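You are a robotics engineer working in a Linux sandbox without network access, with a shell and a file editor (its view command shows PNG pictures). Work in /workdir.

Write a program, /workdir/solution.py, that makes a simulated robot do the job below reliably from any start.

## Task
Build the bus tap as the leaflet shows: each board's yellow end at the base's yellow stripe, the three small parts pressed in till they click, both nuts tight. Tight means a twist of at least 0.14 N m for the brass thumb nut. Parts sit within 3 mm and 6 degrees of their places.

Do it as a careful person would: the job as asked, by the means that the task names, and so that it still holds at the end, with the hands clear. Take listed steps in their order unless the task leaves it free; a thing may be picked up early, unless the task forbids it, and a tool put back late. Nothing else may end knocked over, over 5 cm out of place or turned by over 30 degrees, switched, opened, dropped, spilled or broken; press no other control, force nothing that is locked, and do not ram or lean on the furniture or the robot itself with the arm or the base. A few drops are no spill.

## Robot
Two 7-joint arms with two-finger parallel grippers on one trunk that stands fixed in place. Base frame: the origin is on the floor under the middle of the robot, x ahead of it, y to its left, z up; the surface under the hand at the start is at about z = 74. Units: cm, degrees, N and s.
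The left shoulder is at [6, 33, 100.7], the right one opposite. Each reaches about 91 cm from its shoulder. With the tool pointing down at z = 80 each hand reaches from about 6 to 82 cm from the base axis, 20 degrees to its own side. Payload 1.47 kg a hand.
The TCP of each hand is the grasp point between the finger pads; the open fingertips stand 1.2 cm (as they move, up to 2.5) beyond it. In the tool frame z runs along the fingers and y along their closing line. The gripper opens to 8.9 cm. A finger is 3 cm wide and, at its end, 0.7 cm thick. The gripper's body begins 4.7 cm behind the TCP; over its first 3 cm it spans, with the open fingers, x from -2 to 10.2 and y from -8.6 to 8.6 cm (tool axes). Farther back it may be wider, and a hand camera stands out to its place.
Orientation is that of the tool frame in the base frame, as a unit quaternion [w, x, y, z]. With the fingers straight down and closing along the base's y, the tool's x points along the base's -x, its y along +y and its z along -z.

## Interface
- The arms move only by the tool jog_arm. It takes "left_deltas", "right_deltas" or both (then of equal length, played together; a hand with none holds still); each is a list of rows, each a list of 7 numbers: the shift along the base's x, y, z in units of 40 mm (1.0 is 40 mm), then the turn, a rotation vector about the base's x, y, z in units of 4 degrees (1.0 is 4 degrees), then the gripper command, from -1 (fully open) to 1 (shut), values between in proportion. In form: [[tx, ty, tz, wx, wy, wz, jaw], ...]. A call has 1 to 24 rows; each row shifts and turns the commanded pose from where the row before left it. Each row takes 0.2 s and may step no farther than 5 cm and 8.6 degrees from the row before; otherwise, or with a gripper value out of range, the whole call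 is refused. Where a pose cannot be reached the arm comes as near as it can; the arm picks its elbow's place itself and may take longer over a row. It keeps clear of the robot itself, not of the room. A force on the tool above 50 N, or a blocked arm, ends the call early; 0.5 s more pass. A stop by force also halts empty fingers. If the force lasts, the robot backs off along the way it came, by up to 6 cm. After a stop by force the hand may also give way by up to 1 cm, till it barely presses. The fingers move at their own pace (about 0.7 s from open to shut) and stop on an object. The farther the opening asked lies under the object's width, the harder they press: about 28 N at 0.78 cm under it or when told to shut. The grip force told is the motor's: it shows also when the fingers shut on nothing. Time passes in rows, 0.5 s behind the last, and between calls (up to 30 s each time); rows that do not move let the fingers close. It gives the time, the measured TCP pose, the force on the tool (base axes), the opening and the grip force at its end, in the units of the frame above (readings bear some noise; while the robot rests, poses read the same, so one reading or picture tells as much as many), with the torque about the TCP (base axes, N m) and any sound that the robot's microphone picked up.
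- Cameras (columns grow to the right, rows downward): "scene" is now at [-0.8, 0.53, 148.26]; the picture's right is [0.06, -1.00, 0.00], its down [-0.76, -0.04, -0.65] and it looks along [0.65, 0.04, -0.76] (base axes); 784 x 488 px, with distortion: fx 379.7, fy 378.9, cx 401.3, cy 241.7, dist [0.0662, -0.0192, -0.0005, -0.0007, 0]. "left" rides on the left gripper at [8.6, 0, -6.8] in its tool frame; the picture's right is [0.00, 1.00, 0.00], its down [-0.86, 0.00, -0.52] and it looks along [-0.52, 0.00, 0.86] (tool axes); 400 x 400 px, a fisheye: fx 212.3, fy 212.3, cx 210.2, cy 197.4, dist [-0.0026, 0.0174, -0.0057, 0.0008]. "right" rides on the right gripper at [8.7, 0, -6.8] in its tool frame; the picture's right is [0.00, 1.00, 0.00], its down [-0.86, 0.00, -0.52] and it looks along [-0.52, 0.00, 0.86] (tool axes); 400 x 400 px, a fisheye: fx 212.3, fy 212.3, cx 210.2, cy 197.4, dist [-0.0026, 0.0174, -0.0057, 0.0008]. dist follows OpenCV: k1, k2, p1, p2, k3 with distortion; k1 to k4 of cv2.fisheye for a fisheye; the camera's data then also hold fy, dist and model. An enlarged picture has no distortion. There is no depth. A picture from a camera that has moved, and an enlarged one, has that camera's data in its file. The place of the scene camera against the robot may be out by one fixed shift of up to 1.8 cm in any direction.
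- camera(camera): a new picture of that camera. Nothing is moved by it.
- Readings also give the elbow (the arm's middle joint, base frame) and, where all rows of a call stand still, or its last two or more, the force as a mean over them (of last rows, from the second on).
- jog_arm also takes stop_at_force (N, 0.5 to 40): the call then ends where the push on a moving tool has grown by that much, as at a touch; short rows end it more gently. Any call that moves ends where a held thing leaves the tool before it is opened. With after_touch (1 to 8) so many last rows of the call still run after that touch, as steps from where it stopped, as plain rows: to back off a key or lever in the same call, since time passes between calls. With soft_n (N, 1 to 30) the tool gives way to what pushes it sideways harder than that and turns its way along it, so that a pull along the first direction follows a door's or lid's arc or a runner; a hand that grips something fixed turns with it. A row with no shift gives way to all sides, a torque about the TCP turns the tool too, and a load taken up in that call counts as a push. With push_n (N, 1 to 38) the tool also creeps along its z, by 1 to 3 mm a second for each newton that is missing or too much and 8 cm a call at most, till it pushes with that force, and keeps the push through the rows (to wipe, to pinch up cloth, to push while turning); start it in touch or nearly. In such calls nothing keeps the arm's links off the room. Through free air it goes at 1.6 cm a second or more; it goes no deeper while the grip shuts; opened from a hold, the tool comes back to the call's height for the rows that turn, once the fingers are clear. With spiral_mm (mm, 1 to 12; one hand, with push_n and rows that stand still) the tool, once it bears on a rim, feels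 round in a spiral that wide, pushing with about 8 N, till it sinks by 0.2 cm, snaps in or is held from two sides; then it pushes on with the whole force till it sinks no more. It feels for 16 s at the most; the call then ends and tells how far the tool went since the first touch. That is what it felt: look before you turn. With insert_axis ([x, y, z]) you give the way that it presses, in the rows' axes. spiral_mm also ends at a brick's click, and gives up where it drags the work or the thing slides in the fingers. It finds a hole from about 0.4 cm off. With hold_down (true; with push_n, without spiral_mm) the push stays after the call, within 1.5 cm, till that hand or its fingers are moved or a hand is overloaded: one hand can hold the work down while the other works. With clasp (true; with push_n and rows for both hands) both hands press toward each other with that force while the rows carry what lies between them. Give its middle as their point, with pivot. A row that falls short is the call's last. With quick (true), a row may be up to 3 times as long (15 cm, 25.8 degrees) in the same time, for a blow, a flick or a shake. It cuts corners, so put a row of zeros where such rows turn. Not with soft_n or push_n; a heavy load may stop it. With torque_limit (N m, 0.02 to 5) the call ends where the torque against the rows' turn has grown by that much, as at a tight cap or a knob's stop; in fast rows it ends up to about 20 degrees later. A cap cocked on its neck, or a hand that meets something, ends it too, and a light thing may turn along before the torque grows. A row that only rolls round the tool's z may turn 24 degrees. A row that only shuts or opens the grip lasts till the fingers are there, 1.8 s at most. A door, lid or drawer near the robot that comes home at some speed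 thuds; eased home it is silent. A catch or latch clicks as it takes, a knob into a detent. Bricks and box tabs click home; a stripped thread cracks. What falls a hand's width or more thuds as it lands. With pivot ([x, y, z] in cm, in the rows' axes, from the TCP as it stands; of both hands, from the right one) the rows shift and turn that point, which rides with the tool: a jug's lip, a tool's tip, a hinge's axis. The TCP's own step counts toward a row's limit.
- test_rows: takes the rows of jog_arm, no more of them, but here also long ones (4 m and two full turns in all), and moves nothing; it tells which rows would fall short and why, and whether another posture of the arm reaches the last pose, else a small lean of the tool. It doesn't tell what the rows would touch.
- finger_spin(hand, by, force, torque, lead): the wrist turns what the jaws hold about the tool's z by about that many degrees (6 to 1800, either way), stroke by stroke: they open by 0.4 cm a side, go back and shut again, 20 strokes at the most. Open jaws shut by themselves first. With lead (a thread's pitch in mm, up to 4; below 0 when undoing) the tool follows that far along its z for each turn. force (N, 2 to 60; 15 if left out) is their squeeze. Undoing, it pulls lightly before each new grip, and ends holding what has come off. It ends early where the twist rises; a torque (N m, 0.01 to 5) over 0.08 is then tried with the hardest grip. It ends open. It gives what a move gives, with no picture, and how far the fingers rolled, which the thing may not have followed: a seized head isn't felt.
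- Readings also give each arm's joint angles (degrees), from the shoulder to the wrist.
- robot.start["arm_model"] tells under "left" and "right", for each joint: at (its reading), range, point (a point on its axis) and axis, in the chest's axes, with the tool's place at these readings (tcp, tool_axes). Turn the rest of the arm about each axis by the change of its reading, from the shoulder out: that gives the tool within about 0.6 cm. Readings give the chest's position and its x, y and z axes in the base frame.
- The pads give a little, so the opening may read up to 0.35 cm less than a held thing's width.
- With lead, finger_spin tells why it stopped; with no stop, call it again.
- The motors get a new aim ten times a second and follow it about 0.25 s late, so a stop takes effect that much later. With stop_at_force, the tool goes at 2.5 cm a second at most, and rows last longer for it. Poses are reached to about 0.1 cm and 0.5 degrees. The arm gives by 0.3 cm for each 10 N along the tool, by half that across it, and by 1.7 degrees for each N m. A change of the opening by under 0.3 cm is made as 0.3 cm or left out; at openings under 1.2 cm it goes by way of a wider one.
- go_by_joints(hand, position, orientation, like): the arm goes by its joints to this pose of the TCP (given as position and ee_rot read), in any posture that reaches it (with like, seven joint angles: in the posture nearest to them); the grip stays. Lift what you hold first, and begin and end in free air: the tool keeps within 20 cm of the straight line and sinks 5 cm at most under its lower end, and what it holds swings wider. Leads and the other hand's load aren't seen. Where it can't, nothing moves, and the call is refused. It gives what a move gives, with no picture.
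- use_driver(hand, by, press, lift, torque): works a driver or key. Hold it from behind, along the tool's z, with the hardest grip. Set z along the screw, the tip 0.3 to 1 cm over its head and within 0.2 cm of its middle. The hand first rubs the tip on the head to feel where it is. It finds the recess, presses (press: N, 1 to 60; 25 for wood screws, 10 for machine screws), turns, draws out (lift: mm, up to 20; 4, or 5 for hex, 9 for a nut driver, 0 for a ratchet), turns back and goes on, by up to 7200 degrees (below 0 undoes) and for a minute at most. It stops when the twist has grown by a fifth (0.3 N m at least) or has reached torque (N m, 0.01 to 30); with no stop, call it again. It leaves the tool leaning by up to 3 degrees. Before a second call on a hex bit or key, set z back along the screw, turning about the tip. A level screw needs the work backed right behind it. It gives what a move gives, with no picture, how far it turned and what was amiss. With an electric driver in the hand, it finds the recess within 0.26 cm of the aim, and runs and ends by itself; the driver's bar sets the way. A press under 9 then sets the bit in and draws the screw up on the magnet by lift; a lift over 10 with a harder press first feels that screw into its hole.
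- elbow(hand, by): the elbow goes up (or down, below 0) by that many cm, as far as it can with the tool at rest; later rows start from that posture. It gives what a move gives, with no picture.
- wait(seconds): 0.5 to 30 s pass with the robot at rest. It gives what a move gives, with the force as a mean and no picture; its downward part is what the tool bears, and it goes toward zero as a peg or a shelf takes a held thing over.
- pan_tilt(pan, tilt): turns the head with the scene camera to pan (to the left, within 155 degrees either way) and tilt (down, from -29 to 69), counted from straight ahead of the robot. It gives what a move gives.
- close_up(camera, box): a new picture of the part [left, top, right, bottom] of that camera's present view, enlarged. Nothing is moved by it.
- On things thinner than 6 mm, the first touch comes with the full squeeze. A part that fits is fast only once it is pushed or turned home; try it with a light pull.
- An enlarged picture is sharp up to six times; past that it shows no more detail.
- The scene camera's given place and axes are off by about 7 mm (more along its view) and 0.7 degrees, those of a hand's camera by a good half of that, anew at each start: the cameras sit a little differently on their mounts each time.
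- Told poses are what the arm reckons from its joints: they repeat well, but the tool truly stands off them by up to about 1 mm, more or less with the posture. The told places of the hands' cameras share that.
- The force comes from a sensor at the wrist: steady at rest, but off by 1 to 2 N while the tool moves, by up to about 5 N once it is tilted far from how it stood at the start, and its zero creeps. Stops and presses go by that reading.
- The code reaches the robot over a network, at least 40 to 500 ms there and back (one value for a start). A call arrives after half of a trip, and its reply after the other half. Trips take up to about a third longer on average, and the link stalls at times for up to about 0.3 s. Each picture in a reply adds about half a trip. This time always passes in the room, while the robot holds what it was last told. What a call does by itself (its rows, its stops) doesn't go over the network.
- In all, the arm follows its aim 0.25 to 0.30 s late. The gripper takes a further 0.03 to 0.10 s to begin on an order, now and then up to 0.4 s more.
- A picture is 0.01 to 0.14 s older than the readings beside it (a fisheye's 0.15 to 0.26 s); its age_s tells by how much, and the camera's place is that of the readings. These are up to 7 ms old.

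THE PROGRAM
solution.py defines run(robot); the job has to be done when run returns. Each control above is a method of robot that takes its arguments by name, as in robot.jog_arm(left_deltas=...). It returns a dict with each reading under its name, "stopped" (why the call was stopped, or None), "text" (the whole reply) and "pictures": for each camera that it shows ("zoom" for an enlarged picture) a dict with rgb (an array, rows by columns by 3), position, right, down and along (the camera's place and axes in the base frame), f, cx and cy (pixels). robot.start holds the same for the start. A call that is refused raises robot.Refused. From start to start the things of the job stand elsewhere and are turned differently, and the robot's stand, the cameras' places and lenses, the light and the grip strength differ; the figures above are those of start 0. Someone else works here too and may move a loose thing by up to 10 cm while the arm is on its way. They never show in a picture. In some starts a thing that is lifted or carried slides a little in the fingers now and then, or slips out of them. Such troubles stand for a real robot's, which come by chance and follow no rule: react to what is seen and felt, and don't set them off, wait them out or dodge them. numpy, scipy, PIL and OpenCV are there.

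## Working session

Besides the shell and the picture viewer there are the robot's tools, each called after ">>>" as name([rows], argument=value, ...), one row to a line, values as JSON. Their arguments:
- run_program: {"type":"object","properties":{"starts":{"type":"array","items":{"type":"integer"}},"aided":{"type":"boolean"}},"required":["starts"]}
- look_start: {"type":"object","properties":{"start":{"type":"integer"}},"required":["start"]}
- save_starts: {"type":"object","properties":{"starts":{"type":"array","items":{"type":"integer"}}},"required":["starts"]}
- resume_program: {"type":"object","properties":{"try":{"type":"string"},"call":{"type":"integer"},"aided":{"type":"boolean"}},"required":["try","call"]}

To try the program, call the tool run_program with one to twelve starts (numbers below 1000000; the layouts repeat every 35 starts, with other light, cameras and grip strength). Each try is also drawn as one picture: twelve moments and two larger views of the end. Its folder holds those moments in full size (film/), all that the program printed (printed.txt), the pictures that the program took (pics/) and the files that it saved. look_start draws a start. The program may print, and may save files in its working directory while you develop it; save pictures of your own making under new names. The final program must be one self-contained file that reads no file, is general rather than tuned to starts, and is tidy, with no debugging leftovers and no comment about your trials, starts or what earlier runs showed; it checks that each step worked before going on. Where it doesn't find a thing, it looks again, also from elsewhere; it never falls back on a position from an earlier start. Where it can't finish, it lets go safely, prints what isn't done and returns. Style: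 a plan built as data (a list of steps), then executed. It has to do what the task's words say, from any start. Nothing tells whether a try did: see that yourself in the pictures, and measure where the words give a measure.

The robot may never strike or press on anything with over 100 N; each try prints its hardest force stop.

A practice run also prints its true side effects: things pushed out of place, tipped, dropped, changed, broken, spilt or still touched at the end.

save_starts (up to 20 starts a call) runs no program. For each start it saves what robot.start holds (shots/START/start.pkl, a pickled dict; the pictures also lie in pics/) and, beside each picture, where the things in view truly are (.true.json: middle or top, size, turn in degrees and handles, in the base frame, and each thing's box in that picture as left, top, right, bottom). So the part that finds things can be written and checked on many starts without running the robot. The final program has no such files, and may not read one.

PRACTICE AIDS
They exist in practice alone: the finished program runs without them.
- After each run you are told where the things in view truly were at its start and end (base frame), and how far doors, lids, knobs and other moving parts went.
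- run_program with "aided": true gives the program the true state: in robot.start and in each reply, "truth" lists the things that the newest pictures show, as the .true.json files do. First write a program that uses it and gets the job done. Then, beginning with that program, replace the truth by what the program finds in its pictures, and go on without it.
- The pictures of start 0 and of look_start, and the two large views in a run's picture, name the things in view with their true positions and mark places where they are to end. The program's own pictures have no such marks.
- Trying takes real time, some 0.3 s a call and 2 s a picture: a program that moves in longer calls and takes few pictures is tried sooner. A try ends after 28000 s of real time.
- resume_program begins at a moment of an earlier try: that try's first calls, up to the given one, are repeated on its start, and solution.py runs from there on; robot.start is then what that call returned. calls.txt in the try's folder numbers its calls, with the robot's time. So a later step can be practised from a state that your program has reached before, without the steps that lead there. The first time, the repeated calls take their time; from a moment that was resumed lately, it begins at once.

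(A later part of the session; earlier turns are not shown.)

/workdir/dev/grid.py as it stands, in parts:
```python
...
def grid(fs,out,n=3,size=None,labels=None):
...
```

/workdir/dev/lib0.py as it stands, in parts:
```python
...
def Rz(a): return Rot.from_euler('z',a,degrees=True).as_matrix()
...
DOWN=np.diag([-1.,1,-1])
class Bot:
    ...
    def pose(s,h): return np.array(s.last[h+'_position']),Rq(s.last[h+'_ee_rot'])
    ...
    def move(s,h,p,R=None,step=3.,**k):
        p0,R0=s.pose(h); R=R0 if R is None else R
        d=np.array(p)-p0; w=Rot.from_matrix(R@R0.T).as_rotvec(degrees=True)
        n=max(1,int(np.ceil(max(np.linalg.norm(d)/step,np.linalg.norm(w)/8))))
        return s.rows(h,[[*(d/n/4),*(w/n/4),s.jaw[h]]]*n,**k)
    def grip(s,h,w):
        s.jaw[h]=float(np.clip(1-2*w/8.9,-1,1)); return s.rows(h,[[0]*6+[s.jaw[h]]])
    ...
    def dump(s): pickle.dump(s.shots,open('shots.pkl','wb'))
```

View /tmp/g.png

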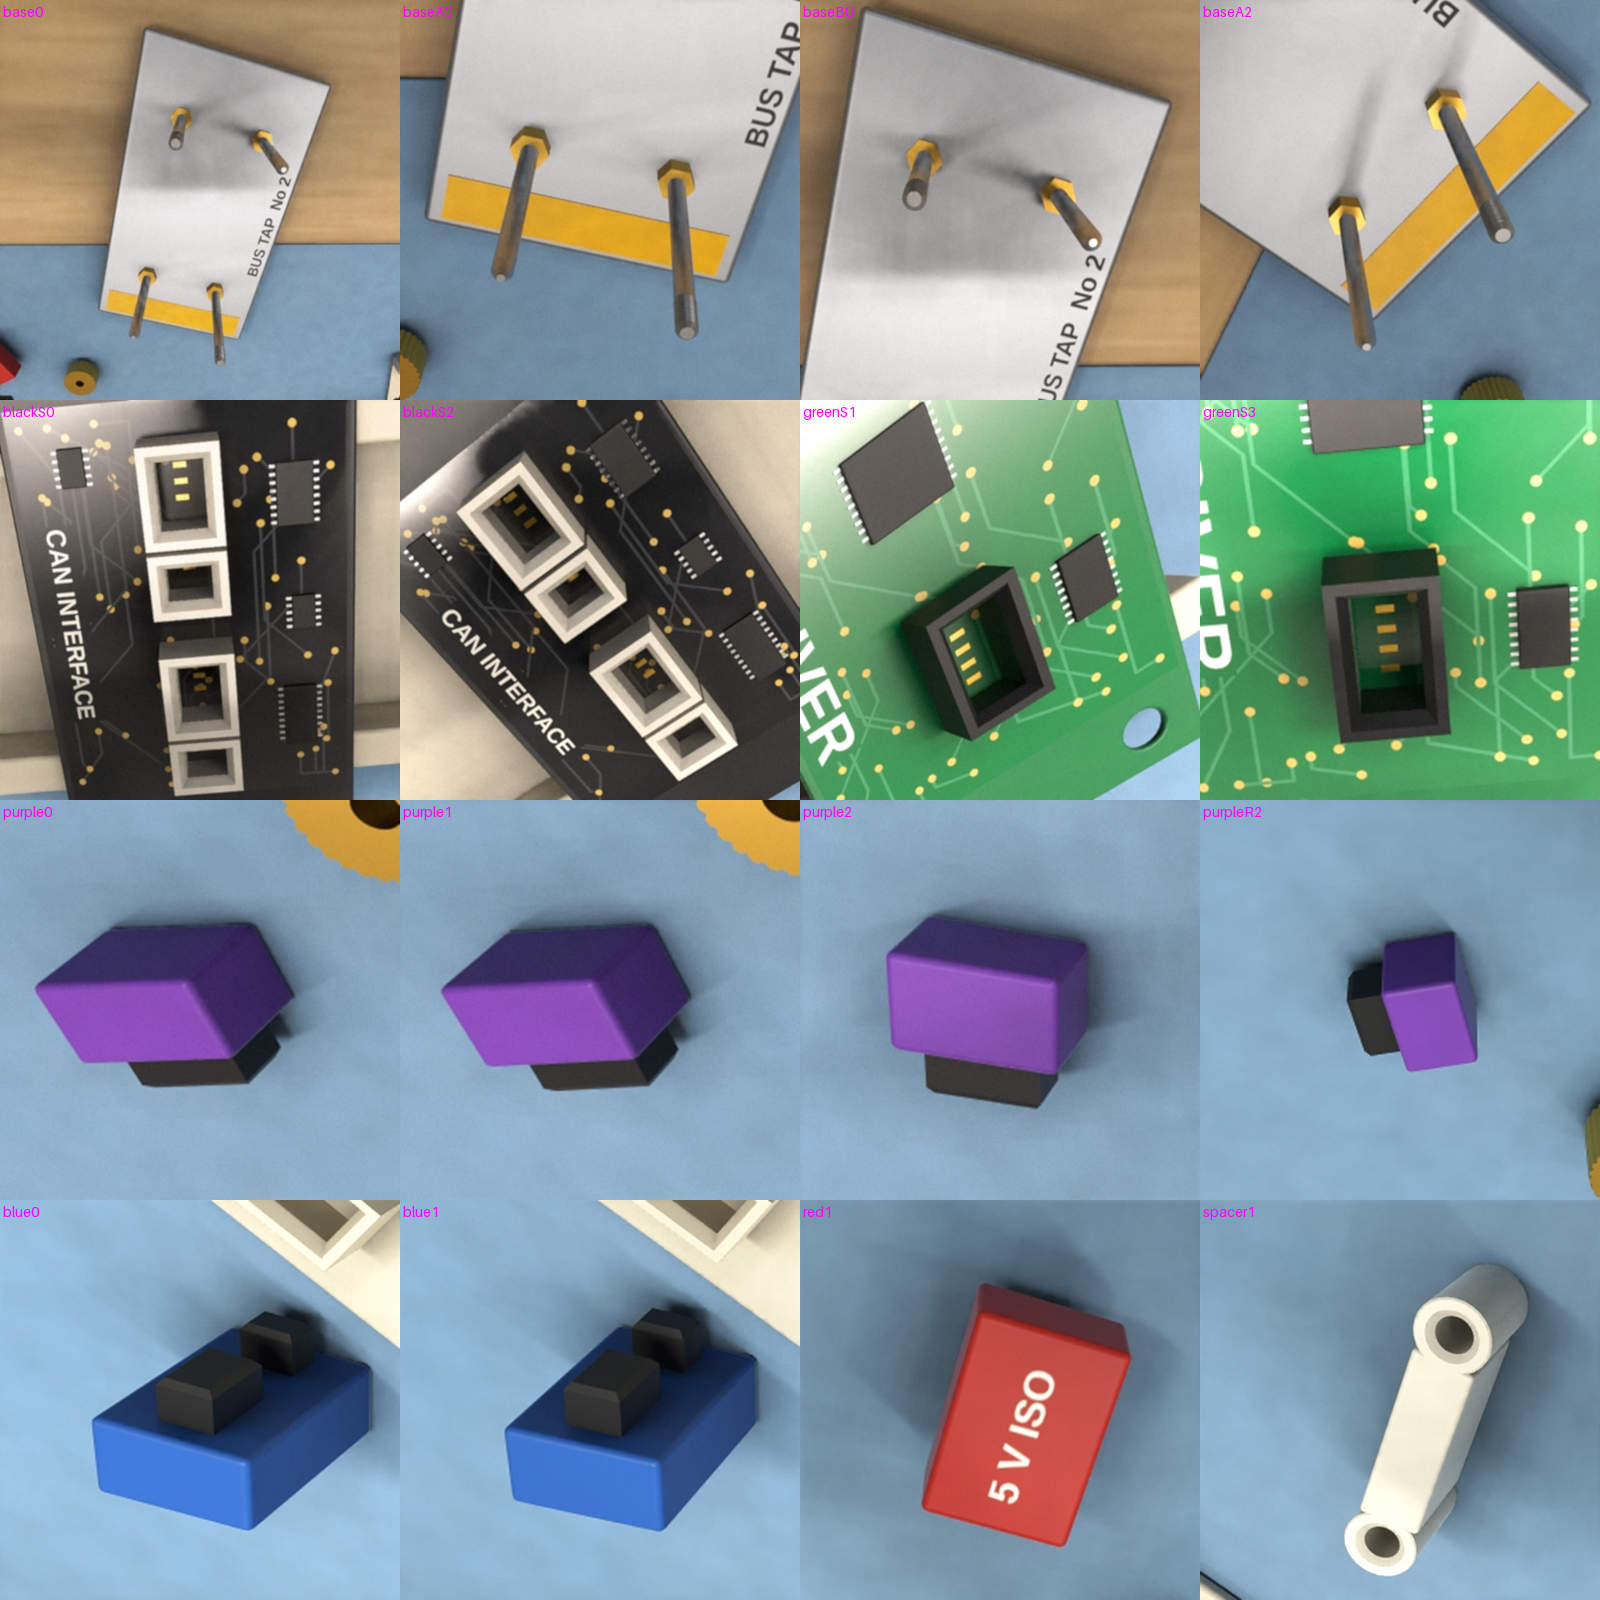

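```bash
cd /workdir; cat > /tmp/exp.py <<'EOF'
def szoom(b,pt,half,name,h):
    K=b.r.start['pictures']['scene']; ax=np.array([K['right'],K['down'],K['along']])
    v=ax@(np.array(pt)-K['position']); u=K['cx']+K['f']*v[0]/v[2]; w=K['cy']+K['f']*v[1]/v[2]; hp=K['f']*half/v[2]
    r=b.r.close_up(camera='scene',box=[int(u-hp),int(w-hp),int(u+hp),int(w+hp)]); p=r['pictures']['zoom']
    b.shots.append(dict(name=name,hand=h,pic=p,tcp=b.pose(h),width=b.last[h+'_width'])); Image.fromarray(p['rgb']).save(name+'.png')
def run(robot):
    b=Bot(robot)
    b.move('right',[40,-35,105],DOWN)
    h='left'
    K=robot.start['pictures']['scene']
    P=K['position']+K['along']*62+K['down']*2
    z=K['down']; y=-K['right']; R=np.array([np.cross(y,z),y,z]).T
    b.move(h,P,R); print(b.pose(h),P,R)
    for w in [8.9,7,5.6,4,2,1,0]:
        b.grip(h,w); print(w,b.last['left_width'],b.last['left_grasp_force'])
        szoom(b,P-z*2.5,7,f'front{w}',h)
        if w in(8.9,2,0): Image.fromarray(robot.camera(camera='left')['pictures']['left']['rgb']).save(f'own{w}.png')
    szoom(b,P-z*10,16,f'frontwide',h)
    R2=R@Rz(90)
    b.move(h,P,R2); print(b.pose(h),R2)
    for w in [0,2,8.9]:
        b.grip(h,w); print(w,b.last['left_width'],b.last['left_grasp_force'])
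        szoom(b,P-z*3+R2[:,0]*3,7,f'side{w}',h)
    szoom(b,P-z*10,16,f'sidewide',h)
    b.dump()
EOF
cat dev/lib0.py /tmp/exp.py > solution.py
```

```text
(no output)
```

>>> run_program(starts=[0])

```text
start 0: the program ran to its end; ended at 29 s after 28 calls; force stops 0; side effects: none; picture: runs/006_start0/film.png
truly, at the start (base frame, cm): bus tap base middle [53.5, 8.9, 78.1], turned 165.0 degrees; black interface board middle [65.6, 34.3, 76.1], turned 6.0 degrees; green driver board middle [64.7, 43.0, 76.1], turned 6.0 degrees; brown perfboard middle [72.7, 22.6, 75.7], turned 79.0 degrees; white spacer bar middle [67.7, -10.0, 75.4], turned -73.0 degrees; white spacer bar middle [71.6, -23.7, 75.4], turned -70.0 degrees; white spacer bar middle [50.9, -24.1, 75.2], turned -59.0 degrees; white spacer bar middle [80.4, -24.6, 75.4], turned -102.0 degrees; blue transceiver module middle [79.4, -12.3, 75.6], turned 32.0 degrees; red isolator module middle [63.3, -4.4, 75.2], turned -152.0 degrees; purple resistor plug middle [71.1, 4.7, 74.8], turned -115.0 degrees; brass thumb nut middle [65.0, 0.9, 74.9], turned -98.0 degrees; brass thumb nut middle [69.8, 10.2, 74.9], turned -164.0 degrees; board rest middle [65.9, 34.3, 74.9], turned -84.0 degrees; new gear middle [62.2, 57.1, 74.8], turned -90.0 degrees; leaflet middle [91.8, 15.3, 87.5], turned -97.0 degrees
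truly, at the end (base frame, cm): bus tap base middle [53.5, 8.9, 78.1], turned 165.0 degrees; black interface board middle [65.6, 34.3, 76.1], turned 6.0 degrees; green driver board middle [64.7, 43.0, 76.1], turned 6.0 degrees; brown perfboard middle [72.7, 22.6, 75.7], turned 79.0 degrees; white spacer bar middle [67.7, -10.0, 75.4], turned -73.0 degrees; white spacer bar middle [71.6, -23.7, 75.4], turned -70.0 degrees; white spacer bar middle [50.9, -24.1, 75.2], turned -59.0 degrees; white spacer bar middle [80.4, -24.6, 75.4], turned -102.0 degrees; blue transceiver module middle [79.4, -12.3, 75.6], turned 32.0 degrees; red isolator module middle [63.3, -4.4, 75.2], turned -152.0 degrees; purple resistor plug middle [71.1, 4.7, 74.8], turned -115.0 degrees; brass thumb nut middle [65.0, 0.9, 74.9], turned -98.0 degrees; brass thumb nut middle [69.8, 10.2, 74.9], turned -164.0 degrees; teal battery cell middle [61.3, -33.3, 78.1], turned -90.0 degrees; teal battery cell middle [63.3, -28.5, 78.1], turned -90.0 degrees; teal battery cell middle [65.3, -33.3, 78.1], turned -90.0 degrees
(array([37.79,  2.8 , 99.66]), array([[-0.64220139, -0.06003051, -0.76418173],
       [-0.04145926,  0.99818968, -0.04357163],
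       [ 0.76541395,  0.00370065, -0.64352762]])) [37.704   2.7008 99.6732] [[-0.64556544 -0.0564     -0.7616    ]
 [-0.03646824  0.9984     -0.043     ]
 [ 0.76280664 -0.         -0.6466    ]]
8.9 8.87 0.0
7 6.99 0.2
5.6 5.6 0.0
4 4.0 0.1
2 2.0 0.0
1 0.99 0.0
0 0.0 22.4
(array([37.72,  2.62, 99.65]), array([[-0.05481206,  0.64713285, -0.76040431],
       [ 0.99846944,  0.02989694, -0.04652903],
       [-0.0073767 , -0.76179082, -0.64778109]])) [[-5.64000000e-02  6.45565440e-01 -7.61600000e-01]
 [ 9.98400000e-01  3.64682400e-02 -4.30000000e-02]
 [ 1.69377099e-16 -7.62806640e-01 -6.46600000e-01]]
0 0.0 23.1
2 2.0 0.0
8.9 8.87 0.0
```

```bash
cd /workdir/runs/006_start0; cat > /tmp/v.py <<'EOF'
import pickle, numpy as np, cv2, sys
sys.path.insert(0,'/workdir/dev'); from grid import grid
S={s['name']:s for s in pickle.load(open('shots.pkl','rb'))}
def proj(p,X):
    v=(np.array(X)-p['position'])@np.array([p['right'],p['down'],p['along']]).T
    return np.stack([p['cx']+p['f']*v[...,0]/v[...,2],p['cy']+p['f']*v[...,1]/v[...,2]],-1)
out=[];names=['front8.9','front5.6','front2','front0','side2','sidewide']
for n in names:
    s=S[n]; p=s['pic']; im=(255*(p['rgb']/255.)**.55).astype(np.uint8).copy(); t,R=s['tcp']
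    ax=R[:,1] if 'front' in n else R[:,0]
    for a in range(-12,13,1 if 'wide' not in n else 2):
        for z in range(-20,5,1 if 'wide' not in n else 2):
            u=proj(p,t+ax*a+R[:,2]*z); cv2.circle(im,(int(round(u[0])),int(round(u[1]))),2 if a==0 or z==0 else 1,(255,0,0) if a==0 or z==0 else (255,255,0),-1)
    out.append(im[:,100:684])
grid(out,'/tmp/g.png',3,None,names)
EOF
python3 /tmp/v.py
```

```text
(no output)
```

View /tmp/g.png

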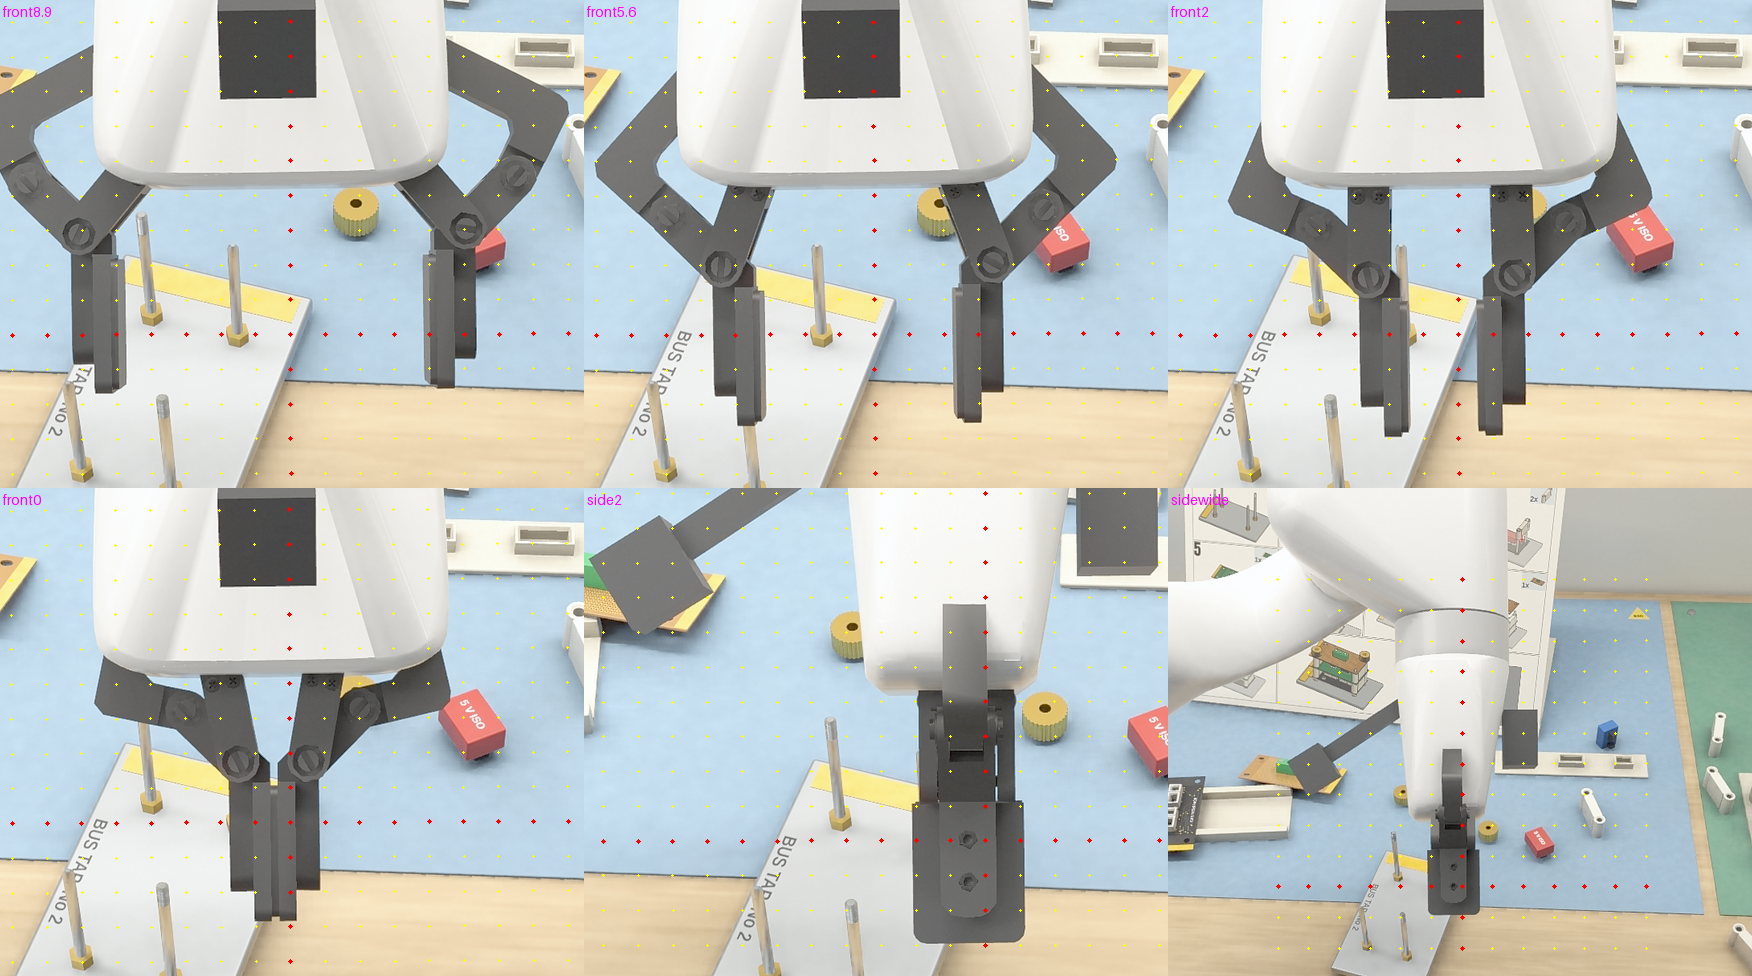

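```bash
cd /workdir/runs/005_start0; cat > /tmp/v.py <<'EOF'
import pickle, numpy as np, cv2, sys
sys.path.insert(0,'/workdir/dev'); from grid import grid
from lib0 import Rz
S={s['name']:s for s in pickle.load(open('shots.pkl','rb'))}
def proj(p,X):
    v=(np.array(X)-p['position'])@np.array([p['right'],p['down'],p['along']]).T
    return np.stack([p['cx']+p['f']*v[...,0]/v[...,2],p['cy']+p['f']*v[...,1]/v[...,2]],-1)
def rect(n,c,yaw,hx,hy,s=50):
    p=S[n]['pic']; x,y=np.meshgrid(np.arange(-hx,hx,1/s),-np.arange(-hy,hy,1/s))
    X=np.stack([x,y,0*x],-1)@Rz(yaw).T+c; u=proj(p,X).astype(np.float32)
    im=cv2.remap(p['rgb'],u[...,0],u[...,1],cv2.INTER_CUBIC)
    for a in range(-hx,hx):
        for b in range(-hy,hy): cv2.circle(im,((a+hx)*s,(b+hy)*s),2,(255,0,0) if a==0 or b==0 else (255,0,255),-1)
    return im
out=[rect('base0',[53.5,8.9,74.9],165,8,5),rect('black0',[65.6,34.3,75.76],6,8,4),rect('black0',[65.6,34.3,76.56],6,8,4),rect('green3',[64.7,43,75.76],6,8,4),rect('green3',[64.7,43,76.56],6,8,4),cv2.resize(S['brown1']['pic']['rgb'],(400,400))]
out[-1]=np.hstack([out[-1],S['nut1']['pic']['rgb']])
grid(out,'/tmp/g.png',2)
EOF
python3 /tmp/v.py
```

```text
(no output)
```

View /tmp/g.png

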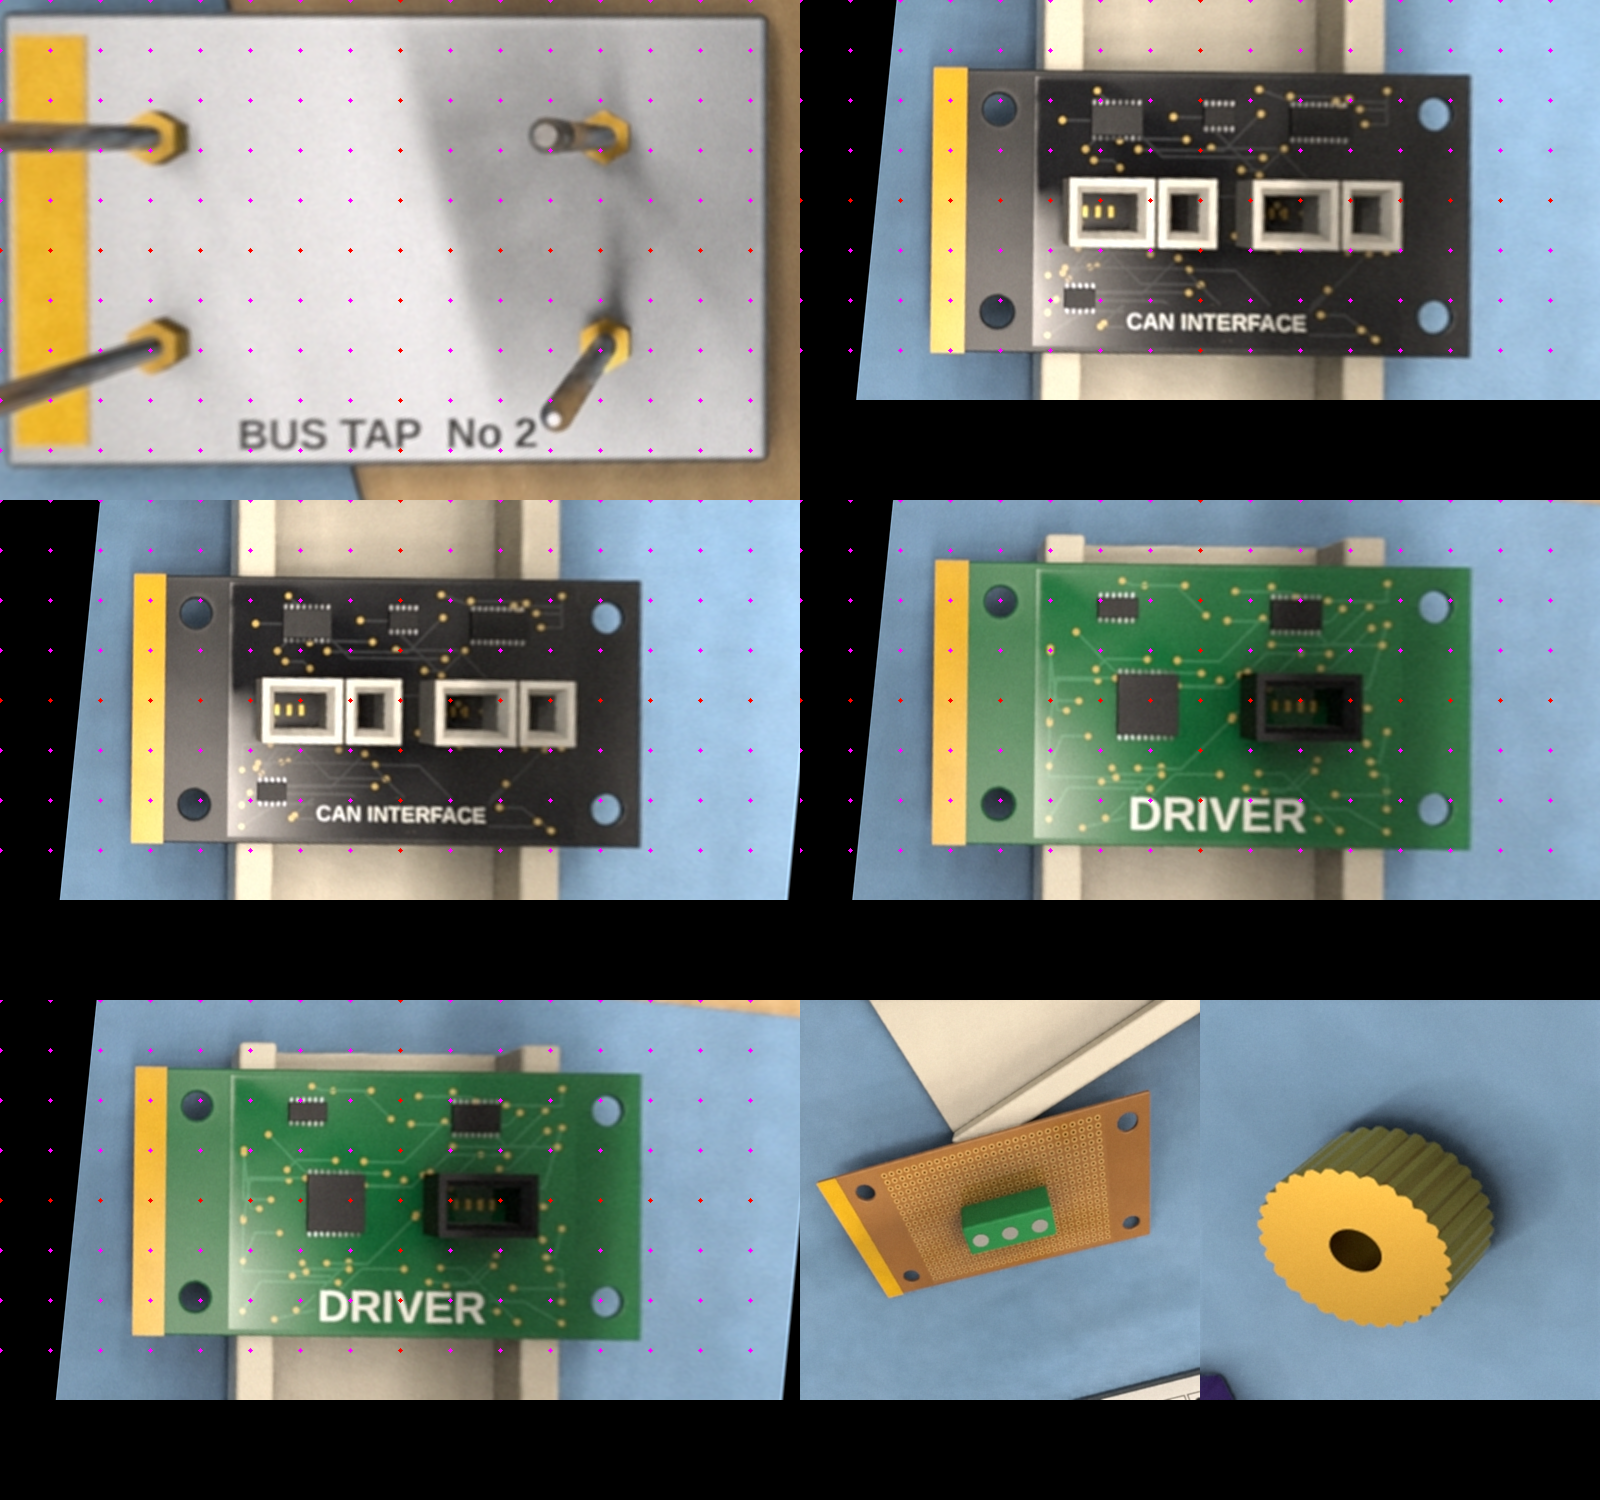

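```bash
mkdir -p /workdir/src; cd /workdir; cat > src/a_geometry.py <<'EOF'
"""Builds the bus tap: three boards, three plugs, four spacers and two nuts on a base.

Things are found by colour in the head camera and then measured by fitting their
edges in enlarged hand-camera pictures.  Lengths are in cm and angles in degrees;
a pose is a 4 x 4 matrix in the robot's base frame.
"""
import itertools
from dataclasses import dataclass, field

import cv2
import numpy as np
from scipy import ndimage
from scipy.spatial.transform import Rotation

X, Y, Z = np.eye(3)


class Trouble(Exception):
    """A step did not work out."""


# ---------------------------------------------------------------- poses

def frame(rotation=None, place=(0, 0, 0)):
    pose = np.eye(4)
    if rotation is not None:
        pose[:3, :3] = rotation
    pose[:3, 3] = place
    return pose


def shift(x=0.0, y=0.0, z=0.0):
    return frame(place=(x, y, z))


def turn(axis, degrees):
    return frame(cv2.Rodrigues(np.asarray(axis, float) * np.radians(degrees))[0])


def inverse(pose):
    return frame(pose[:3, :3].T, -pose[:3, :3].T @ pose[:3, 3])


def apply(pose, points):
    return np.asarray(points, float) @ pose[:3, :3].T + pose[:3, 3]


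def nudge(step):
    """The pose of a small rotation vector (radians) and a shift."""
    return frame(cv2.Rodrigues(np.array(step[:3], float))[0], step[3:])


def as_step(pose):
    return np.r_[Rotation.from_matrix(pose[:3, :3]).as_rotvec(), pose[:3, 3]]


def gap(a, b):
    """The distance and the angle between two poses."""
    step = as_step(inverse(a) @ b)
    return np.linalg.norm(step[3:]), np.degrees(np.linalg.norm(step[:3]))


def unit(vectors):
    vectors = np.asarray(vectors, float)
    return vectors / (np.linalg.norm(vectors, axis=-1, keepdims=True) + 1e-12)


def swing(a, b):
    """The smallest turn that takes direction a to direction b."""
    a, b = unit(a), unit(b)
    axis = np.cross(a, b)
    if np.linalg.norm(axis) < 1e-6:
        axis = np.cross(a, Y if abs(a[0]) > 0.9 else X)
    return turn(unit(axis), np.degrees(np.arccos(np.clip(a @ b, -1, 1))))


def turned_in_place(rotation, pose, centre=None):
    """The pose turned about a point (its own origin by default), in base axes."""
    centre = pose[:3, 3] if centre is None else centre
    return shift(*centre) @ rotation @ shift(*-centre) @ pose


EOF
cat > src/b_shape.py <<'EOF'
# ---------------------------------------------------------------- shapes

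def oblong(x0, x1, y0, y1):
    return np.array([[x0, y0], [x1, y0], [x1, y1], [x0, y1]], float)


def ring(x, y, radius, sides=24, start=0.0):
    angles = np.radians(start) + np.arange(sides) * 2 * np.pi / sides
    return np.column_stack([x + radius * np.cos(angles), y + radius * np.sin(angles)])


class Shape:
    """A rigid thing: convex solids, sample points on its edges, and coloured spots."""

    PLANES = 10

    def __init__(self, step=0.2):
        self.step = step
        self.edges = np.zeros((0, 14))     # point, tangent, two face normals, rounding, smooth
        self.planes = np.zeros((0, self.PLANES, 4))
        self.corners = np.zeros((0, 3))
        self.spots = np.zeros((0, 6))      # point, normal
        self.colours = np.zeros(0, "U8")

    def edge(self, a, b, one, two, rounding=0.0, smooth=False):
        a, b = np.asarray(a, float), np.asarray(b, float)
        count = max(1, int(np.linalg.norm(b - a) / self.step + 0.37))
        points = a + (np.arange(count)[:, None] + 0.5) / count * (b - a)
        rest = np.tile(np.r_[unit(b - a), one, two, rounding, smooth], (count, 1))
        self.edges = np.vstack([self.edges, np.hstack([points, rest])])

    def mark(self, outline, z, side=1):
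        """An outline drawn on a face that looks up (or down, with side -1)."""
        for a, b in zip(outline, np.roll(outline, -1, 0)):
            self.edge([*a, z], [*b, z], side * Z, side * Z)

    def solid(self, outline, z0, z1):
        """A prism that hides what lies behind it."""
        outline = outline[::-(-len(outline) // (self.PLANES - 2))]
        sides = np.roll(outline, -1, 0) - outline
        normals = unit(sides[:, ::-1] * [1, -1])
        planes = np.tile([0, 0, 1, z1], (self.PLANES, 1)).astype(float)
        planes[1] = [0, 0, -1, -z0]
        planes[2:2 + len(outline), :2] = normals
        planes[2:2 + len(outline), 2] = 0
        planes[2:2 + len(outline), 3] = (normals * outline).sum(1)
        self.planes = np.concatenate([self.planes, planes[None]])
        self.corners = np.vstack([self.corners, [[*p, z] for p in outline for z in (z0, z1)]])

    def prism(self, outline, z0, z1, rounding=0.0, top=True, foot=True):
        """A solid prism with its edges; one of many sides counts as a cylinder."""
        self.solid(outline, z0, z1)
        sides = np.roll(outline, -1, 0) - outline
        normals = np.column_stack([unit(sides[:, ::-1] * [1, -1]), np.zeros(len(outline))])
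        before = np.roll(normals, 1, 0)
        inward = (normals + before) / (1 + (normals * before).sum(1, keepdims=True))
        core = outline - rounding * inward[:, :2]
        low, high = z0 + rounding, z1 - rounding
        for a, b, normal, other in zip(core, np.roll(core, -1, 0), normals, before):
            self.edge([*a, low], [*a, high], normal, other, rounding, len(outline) > 8)
            if top:
                self.edge([*a, high], [*b, high], normal, Z, rounding)
            if foot:
                self.edge([*a, low], [*b, low], normal, -Z, rounding)

    def paint(self, colour, xs, ys, zs, normal):
        """Spots of a colour on a grid, on a face with that normal."""
        spots = [[*p, *normal] for p in itertools.product(xs, ys, zs)]
        self.spots = np.vstack([self.spots, spots])
        self.colours = np.r_[self.colours, [colour] * len(spots)]

    def paint_box(self, colour, low, high, count=3):
        spans = [np.linspace(a + 0.15, b - 0.15, count) for a, b in zip(low, high)]
        for axis, (side, level) in itertools.product(range(3), ((-1, low), (1, high))):
            grid = [[level[axis]] if k == axis else spans[k] for k in range(3)]
            self.paint(colour, *grid, side * np.eye(3)[axis])

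    def moved(self, pose):
        other, rotation = Shape(self.step), frame(pose[:3, :3])
        other.edges = np.hstack([apply(pose, self.edges[:, :3]),
                                 *(apply(rotation, self.edges[:, k:k + 3]) for k in (3, 6, 9)),
                                 self.edges[:, 12:]])
        normals = apply(rotation, self.planes[..., :3])
        other.planes = np.dstack([normals, self.planes[..., 3] + normals @ pose[:3, 3]])
        other.corners = apply(pose, self.corners)
        other.spots = np.hstack([apply(pose, self.spots[:, :3]), apply(rotation, self.spots[:, 3:])])
        other.colours = self.colours
        return other

    def __add__(self, other):
        both = Shape(self.step)
        for name in ("edges", "planes", "corners", "spots", "colours"):
            setattr(both, name, np.concatenate([getattr(self, name), getattr(other, name)]))
        return both

    def hides(self, points, eye, margin=-0.015):
        """Which points lie behind a solid (grown by the margin), seen from the eye."""
        normals = self.planes[..., :3].reshape(-1, 3).T
        size = (len(points), *self.planes.shape[:2])
        room = self.planes[..., 3] + margin - (points @ normals).reshape(size)
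        rate = ((eye - points) @ normals).reshape(size) + 1e-9
        enter = np.where(rate < 0, room / rate, 0).max(2, initial=0)
        leave = np.where(rate > 0, room / rate, 1).min(2, initial=1)
        return (enter < leave).any(1)

    def depth(self, points):
        """How far points lie inside the solids (negative outside)."""
        room = self.planes[..., 3] - np.einsum("nk,spk->nsp", points, self.planes[..., :3])
        return room.min(2).max(1, initial=-99)

    def outline(self, eye):
        """The edge points that the eye sees, and their tangents."""
        edges = self.edges
        sight = unit(eye - edges[:, :3])
        one, two = (sight * edges[:, 6:9]).sum(1), (sight * edges[:, 9:12]).sum(1)
        rim = (one > 0) != (two > 0)
        shown = rim | ((np.minimum(one, two) > 0.15) & (edges[:, 13] == 0))
        edges, rim, one, two = edges[shown], rim[shown], one[shown], two[shown]
        outward = unit(np.where(rim, abs(two), 1)[:, None] * edges[:, 6:9]
                       + np.where(rim, abs(one), 1)[:, None] * edges[:, 9:12])
        points = edges[:, :3] + edges[:, 12:13] * outward
        seen = ~self.hides(points, eye)
        return points[seen], edges[seen, 3:6]


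EOF
cat > dev/geo.py <<'EOF'
"""measure the geometry by multi-view edge fit"""
import pickle, sys
exec(open('/workdir/src/a_geometry.py').read()); exec(open('/workdir/src/b_shape.py').read())
sys.path.insert(0,'/workdir/dev'); from grid import grid
class V:
    def __init__(s,shot):
        p=shot['pic']; s.name=shot['name']; s.hand=shot['hand']; s.rgb=p['rgb']; s.img=cv2.GaussianBlur(p['rgb'].astype(np.float32),(0,0),.7)
        R=np.column_stack([p['right'],p['down'],p['along']]); U,_,W=np.linalg.svd(R)
        s.told=frame(U@W,p['position']); s.f=p['f']; s.c=np.array([p['cx'],p['cy']]); s.pose=s.told; s.tcp=frame(shot['tcp'][1],shot['tcp'][0]); s.width=shot['width']
    def px(s,P,pose=None):
        v=apply(inverse(s.pose if pose is None else pose),P); return s.c+s.f*v[:,:2]/v[:,2:]
def find(view,u,n,L):
    t=np.arange(-L-1,L+1.01,.5); tang=n[:,::-1]*[1,-1]
    prof=0
    for k in(-1.5,0,1.5):
        q=(u[:,None]+t[None,:,None]*n[:,None]+k*tang[:,None]).astype(np.float32)
        prof=prof+cv2.remap(view.img,q[...,0],q[...,1],cv2.INTER_CUBIC,borderMode=cv2.BORDER_REPLICATE)/3
    g=np.linalg.norm(prof[:,2:]-prof[:,:-2],axis=2); t=t[1:-1]
    pk=(g[:,1:-1]>=g[:,:-2])&(g[:,1:-1]>g[:,2:])&(g[:,1:-1]>4)
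    sc=pk*np.sqrt(g[:,1:-1])*np.exp(-.5*(t[1:-1]/(.5*L))**2)
    i=sc.argmax(1)+1; r=np.arange(len(u)); a,b,c=g[r,i-1],g[r,i],g[r,i+1]
    off=t[i]+.25*(a-c)/np.minimum(a-2*b+c,-1e-6)
    return off,np.where(sc.max(1)>0,b,0)
def vis(shape,eye):
    edges=shape.edges; sight=unit(eye-edges[:,:3]); one,two=(sight*edges[:,6:9]).sum(1),(sight*edges[:,9:12]).sum(1)
    rim=(one>0)!=(two>0); shown=rim|((np.minimum(one,two)>.15)&(edges[:,13]==0))
    out=unit(np.where(rim,abs(two),1)[:,None]*edges[:,6:9]+np.where(rim,abs(one),1)[:,None]*edges[:,9:12])
    P=edges[:,:3]+edges[:,12:13]*out
    idx=np.nonzero(shown)[0]; idx=idx[~shape.hides(P[idx],eye)]
    return idx,out[idx]
def fingers(w):
    s=Shape(); tip=2.5-5.3+np.sqrt(5.3**2-(w/2-.95)**2)
    for k in(-1,1):
        a,b=sorted([k*w/2,k*(w/2+.7)]); s.solid(oblong(-1.5,1.5,a,b),tip-3.9,tip)
        a,b=sorted([k*w/2,k*(w/2+1.4)]); s.solid(oblong(-1.1,1.1,a,b),-5,tip-.7)
    return s
def solve(objs,P,free,cams,Ls,camfree=True,verbose=True,bias=False):
    """objs: list of dict(build,pose,views); P params dict; cams: hand->4x4"""
    hands=list(cams)
    for L in Ls:
        J=[];r=[];w=[];nv=len(free)+6*len(objs)+6*len(hands); stats=[]
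        for oi,o in enumerate(objs):
            sh=o['build'](P); ds=[]
            for k in free:
                Q=dict(P); Q[k]+=1e-4; s2=o['build'](Q)
                ds.append(s2.edges if s2.edges.shape==sh.edges.shape else sh.edges)
            for v in o['views']:
                v.pose=v.told@cams[v.hand]; T=inverse(v.pose)@o['pose']; eye=inverse(T)[:3,3]
                idx,out=vis(sh,eye); p=sh.edges[idx,:3]+sh.edges[idx,12:13]*out
                c=apply(T,p); u=v.c+v.f*c[:,:2]/c[:,2:]
                ok=(u>5).all(1)&(u<np.array(v.rgb.shape[1::-1])-5).all(1)
                if not o.get('nofing'): ok&=~fingers(v.width).moved(v.tcp).hides(apply(o['pose'],p),v.told[:3,3],.4 if not o.get('held') else .08)
                idx,out,p,c,u=idx[ok],out[ok],p[ok],c[ok],u[ok]
                if len(u)<5: continue
                c2=c+1e-3*sh.edges[idx,3:6]@T[:3,:3].T; n=unit((v.c+v.f*c2[:,:2]/c2[:,2:]-u)[:,::-1]*[1,-1])
                off,st=find(v,u,n,L)
                gc=v.f/c[:,2:]*np.column_stack([n,-(n*c[:,:2]).sum(1)/c[:,2]]); go=gc@T[:3,:3]
                j=np.zeros((len(u),nv))
                for ki,e in enumerate(ds): j[:,ki]=(((e[idx,:3]+e[idx,12:13]*out)-p)*go).sum(1)/1e-4
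                a=len(free)+6*oi; j[:,a:a+6]=np.hstack([np.cross(p,go),go])
                a=len(free)+6*len(objs)+6*hands.index(v.hand); j[:,a:a+6]=-np.hstack([np.cross(c,gc),gc])
                J.append(j); r.append(off); w.append(np.minimum(st/20,1)); v.dbg=(u,n,off,st)
                stats.append((v.name,np.median(abs(off[st>0])) if (st>0).any() else 9))
        J=np.vstack(J); r=np.concatenate(r); w=np.concatenate(w)
        reg=np.r_[np.full(len(free),30.),np.full(6*len(objs),1.),np.tile([1e4]*3+[10]*3,len(hands))*(1 if camfree else 1e9)]
        d=np.zeros(nv)
        for it in range(5):
            e=r-J@d; ww=w/(1+(e/max(.5,L/5*(.7**it)))**2)
            d=np.linalg.solve(J.T@(J*ww[:,None])+np.diag(reg),J.T@(ww*r))
        for ki,k in enumerate(free): P[k]+=d[ki]
        for oi,o in enumerate(objs): a=len(free)+6*oi; o['pose']=o['pose']@nudge(d[a:a+6])
        for hi,h in enumerate(hands): a=len(free)+6*len(objs)+6*hi; cams[h]=cams[h]@nudge(d[a:a+6])
    if verbose:
        print(' '.join(f'{n}:{m:.2f}' for n,m in stats))
        print({k:round(float(P[k]),3) for k in free})
        for h in hands: s=as_step(cams[h]); print(h,np.degrees(s[:3]).round(3),s[3:].round(3))
        for o in objs: print(o['pose'][:3,3].round(3),Rotation.from_matrix(o['pose'][:3,:3]).as_euler('ZYX',degrees=True).round(2))
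def draw(views,n=4,k=1):
    out=[]
    for v in views:
        im=cv2.resize(v.rgb,None,fx=k,fy=k,interpolation=cv2.INTER_CUBIC); u,nn,off,st=v.dbg
        for a,o,s in zip(u,off,st): cv2.circle(im,tuple((((a+.5)*k-.5)*8).round().astype(int)),6,(0,255,0) if s>0 and abs(o)<1 else (255,0,0),-1,cv2.LINE_AA,3)
        out.append(im)
    grid(out,'/tmp/g.png',n,None,[v.name for v in views])
def load(run): return {s['name']:V(s) for s in pickle.load(open(f'/workdir/runs/{run}/shots.pkl','rb'))}
def board(P,kind):
    s=Shape(.2); t=P['t']
    s.prism(oblong(P['x0'],P['x1'],-P['hw'],P['hw']),0,t)
    s.edge([P['yel'],-P['hw'],t],[P['yel'],P['hw'],t],Z,Z)
    for a in(-1,1):
        for b in(-1,1): s.mark(ring(a*P['px'],b*P['py'],P['hr'],12),t)
    if kind=='black':
        for c in('s1','s2'):
            for a,b in((P['a0'],P['a1']),(P['b0'],P['b1'])):
                s.prism(oblong(P[c]+a,P[c]+b,-P['sw'],P['sw']),t,P['sh'],foot=False)
                s.mark(oblong(P[c]+a+P['rim'],P[c]+b-P['rim'],-P['sw']+P['rim'],P['sw']-P['rim']),P['sh'])
    if kind=='green':
        s.prism(oblong(P['g']-P['gl'],P['g']+P['gl'],-P['gw'],P['gw']),t,P['gh'])
        s.mark(oblong(P['g']-P['gl']+P['grim'],P['g']+P['gl']-P['grim'],-P['gw']+P['grim'],P['gw']-P['grim']),P['gh'])
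    if kind=='brown':
        s.prism(oblong(P['k']-P['kl'],P['k']+P['kl'],P['ky']-P['kw'],P['ky']+P['kw']),t,P['kh'])
        for a in(-1,0,1): s.mark(ring(P['k']+a*P['ks'],P['ky'],P['kr'],12),P['kh'])
    return s
def base(P):
    s=Shape(.25)
    s.prism(oblong(P['bx']-P['bl'],P['bx']+P['bl'],-P['bw'],P['bw']),-P['bt'],0,rounding=P['br'],foot=False)
    s.mark(oblong(P['y0'],P['y1'],-P['yw'],P['yw']),0)
    for a in(-1,1):
        for b in(-1,1):
            x,y=a*P['qx'],b*P['qy']
            s.prism(ring(x,y,P['hex'],6,P['hexa']),0,P['hexh'])
            tall=a==b; top=P['tall'] if tall else P['short']
            s.prism(ring(x,y,P['pr']),P['hexh'],top-(.1 if tall else .4),top=False,foot=False)
            s.mark(ring(x,y,P['tr'] if tall else P['sr'],10),top)
    return s
P=dict(t=.16,x0=-5.6,x1=5.,hw=2.8,yel=-4.95,px=4.3,py=2.,hr=.33,s1=-1.7,s2=1.75,a0=-1.42,a1=.22,b0=.27,b1=1.42,sw=.66,sh=.96,rim=.13,g=1.5,gl=1.08,gw=.66,gh=.96,grim=.13,
 k=0,kl=1.4,ky=0,kw=.5,kh=1.5,ks=.9,kr=.22,bx=0,bl=7.5,bw=4.5,bt=.8,br=.1,y0=-7.35,y1=-5.9,yw=4.05,qx=4.3,qy=2.,hex=.5,hexa=30,hexh=.6,tall=7.25,short=6.6,pr=.25,tr=.17,sr=.1)
EOF
cat > /tmp/m1.py <<'EOF'
exec(open('/workdir/dev/geo.py').read())
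S=load('005_start0'); sel=lambda *a:[v for n,v in S.items() if n[:-1] in a]
cams={'left':frame(place=(0,0,0))}
B=lambda x,y,z,yaw:shift(x,y,z)@turn(Z,yaw)
objs=[dict(build=lambda P:board(P,'black'),pose=B(65.6,34.3,75.6,6)@shift(.3),views=sel('black')),dict(build=lambda P:board(P,'green'),pose=B(64.7,43,75.6,6)@shift(.3),views=sel('green'))]
solve(objs,P,[],cams,[20,20,15,15,10,10,6,6,4,4])
objs[0]['views']=sel('black','blackS'); objs[1]['views']=sel('green','greenS')
solve(objs,P,'x0 x1 hw yel px py hr s1 s2 a1 b0 b1 sw sh rim g gl gw gh grim'.split(),cams,[8,6,6,4,4,3,3,3])
objs.append(dict(build=base,pose=B(53.5,8.9,74.9,165)@turn(Y,.8),views=sel('base')))
solve(objs[2:],P,[],cams,[10,8,6,4],camfree=False)
objs[2]['views']=sel('base','baseA','baseB')
solve(objs[2:],P,'bx bl bw y0 y1 yw qx qy hex hexh tall short pr tr sr'.split(),cams,[10,8,6,4,4,3,3],camfree=False)
draw([S[n] for n in 'black0 blackS1 green2 greenS1 base0 baseA1 baseB1 baseB2'.split()])
pickle.dump((P,cams),open('/tmp/m1.pkl','wb'))
EOF
time python3 /tmp/m1.py
```

```text
black0:0.45 black1:0.47 black2:0.47 black3:0.46 green0:0.44 green1:0.42 green2:0.42 green3:0.54
{}
left [0.451 1.346 0.321] [-0.318  0.708 -1.05 ]
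[65.817 34.15  76.968] [ 5.72 -0.36  1.03]
[64.933 42.97  76.964] [ 5.73 -0.12  1.  ]
black0:0.22 blackS0:0.18 black1:0.21 blackS1:0.12 black2:0.16 blackS2:0.12 black3:0.16 blackS3:0.12 green0:0.29 greenS0:0.15 green1:0.29 greenS1:0.18 green2:0.29 greenS2:0.16 green3:0.17 greenS3:0.28
{'x0': -5.679, 'x1': 5.026, 'hw': 2.822, 'yel': -5.0, 'px': 4.307, 'py': 2.004, 'hr': 0.312, 's1': -1.801, 's2': 1.636, 'a1': 0.314, 'b0': 0.31, 'b1': 1.48, 'sw': 0.644, 'sh': 0.996, 'rim': 0.144, 'g': 1.495, 'gl': 1.063, 'gw': 0.641, 'gh': 0.994, 'grim': 0.14}
left [-0.054  1.06   0.228] [-0.243  0.64  -1.222]
[65.861 34.146 77.033] [ 5.64 -0.43  0.12]
[64.974 42.996 77.008] [ 5.56 -0.64 -0.14]
base0:0.51 base1:0.69 base2:1.13
{}
left [-0.054  1.06   0.228] [-0.243  0.64  -1.222]
[53.588  8.774 74.859] [165.36   2.     0.53]
base0:0.43 baseA0:0.37 baseB0:0.30 base1:0.78 baseA1:0.29 baseB1:0.27 base2:0.93 baseA2:0.59 baseB2:1.44
{'bx': -0.054, 'bl': 7.459, 'bw': 4.398, 'y0': -6.02, 'y1': -5.271, 'yw': 4.283, 'qx': 4.305, 'qy': 2.004, 'hex': 0.427, 'hexh': 0.152, 'tall': 5.688, 'short': 5.185, 'pr': 0.236, 'tr': 0.267, 'sr': 0.27}
left [-0.054  1.06   0.228] [-0.243  0.64  -1.222]
[53.521  8.847 76.288] [165.4    1.32  -0.18]
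real	0m4.971s
user	0m6.659s
sys	0m0.312s
```

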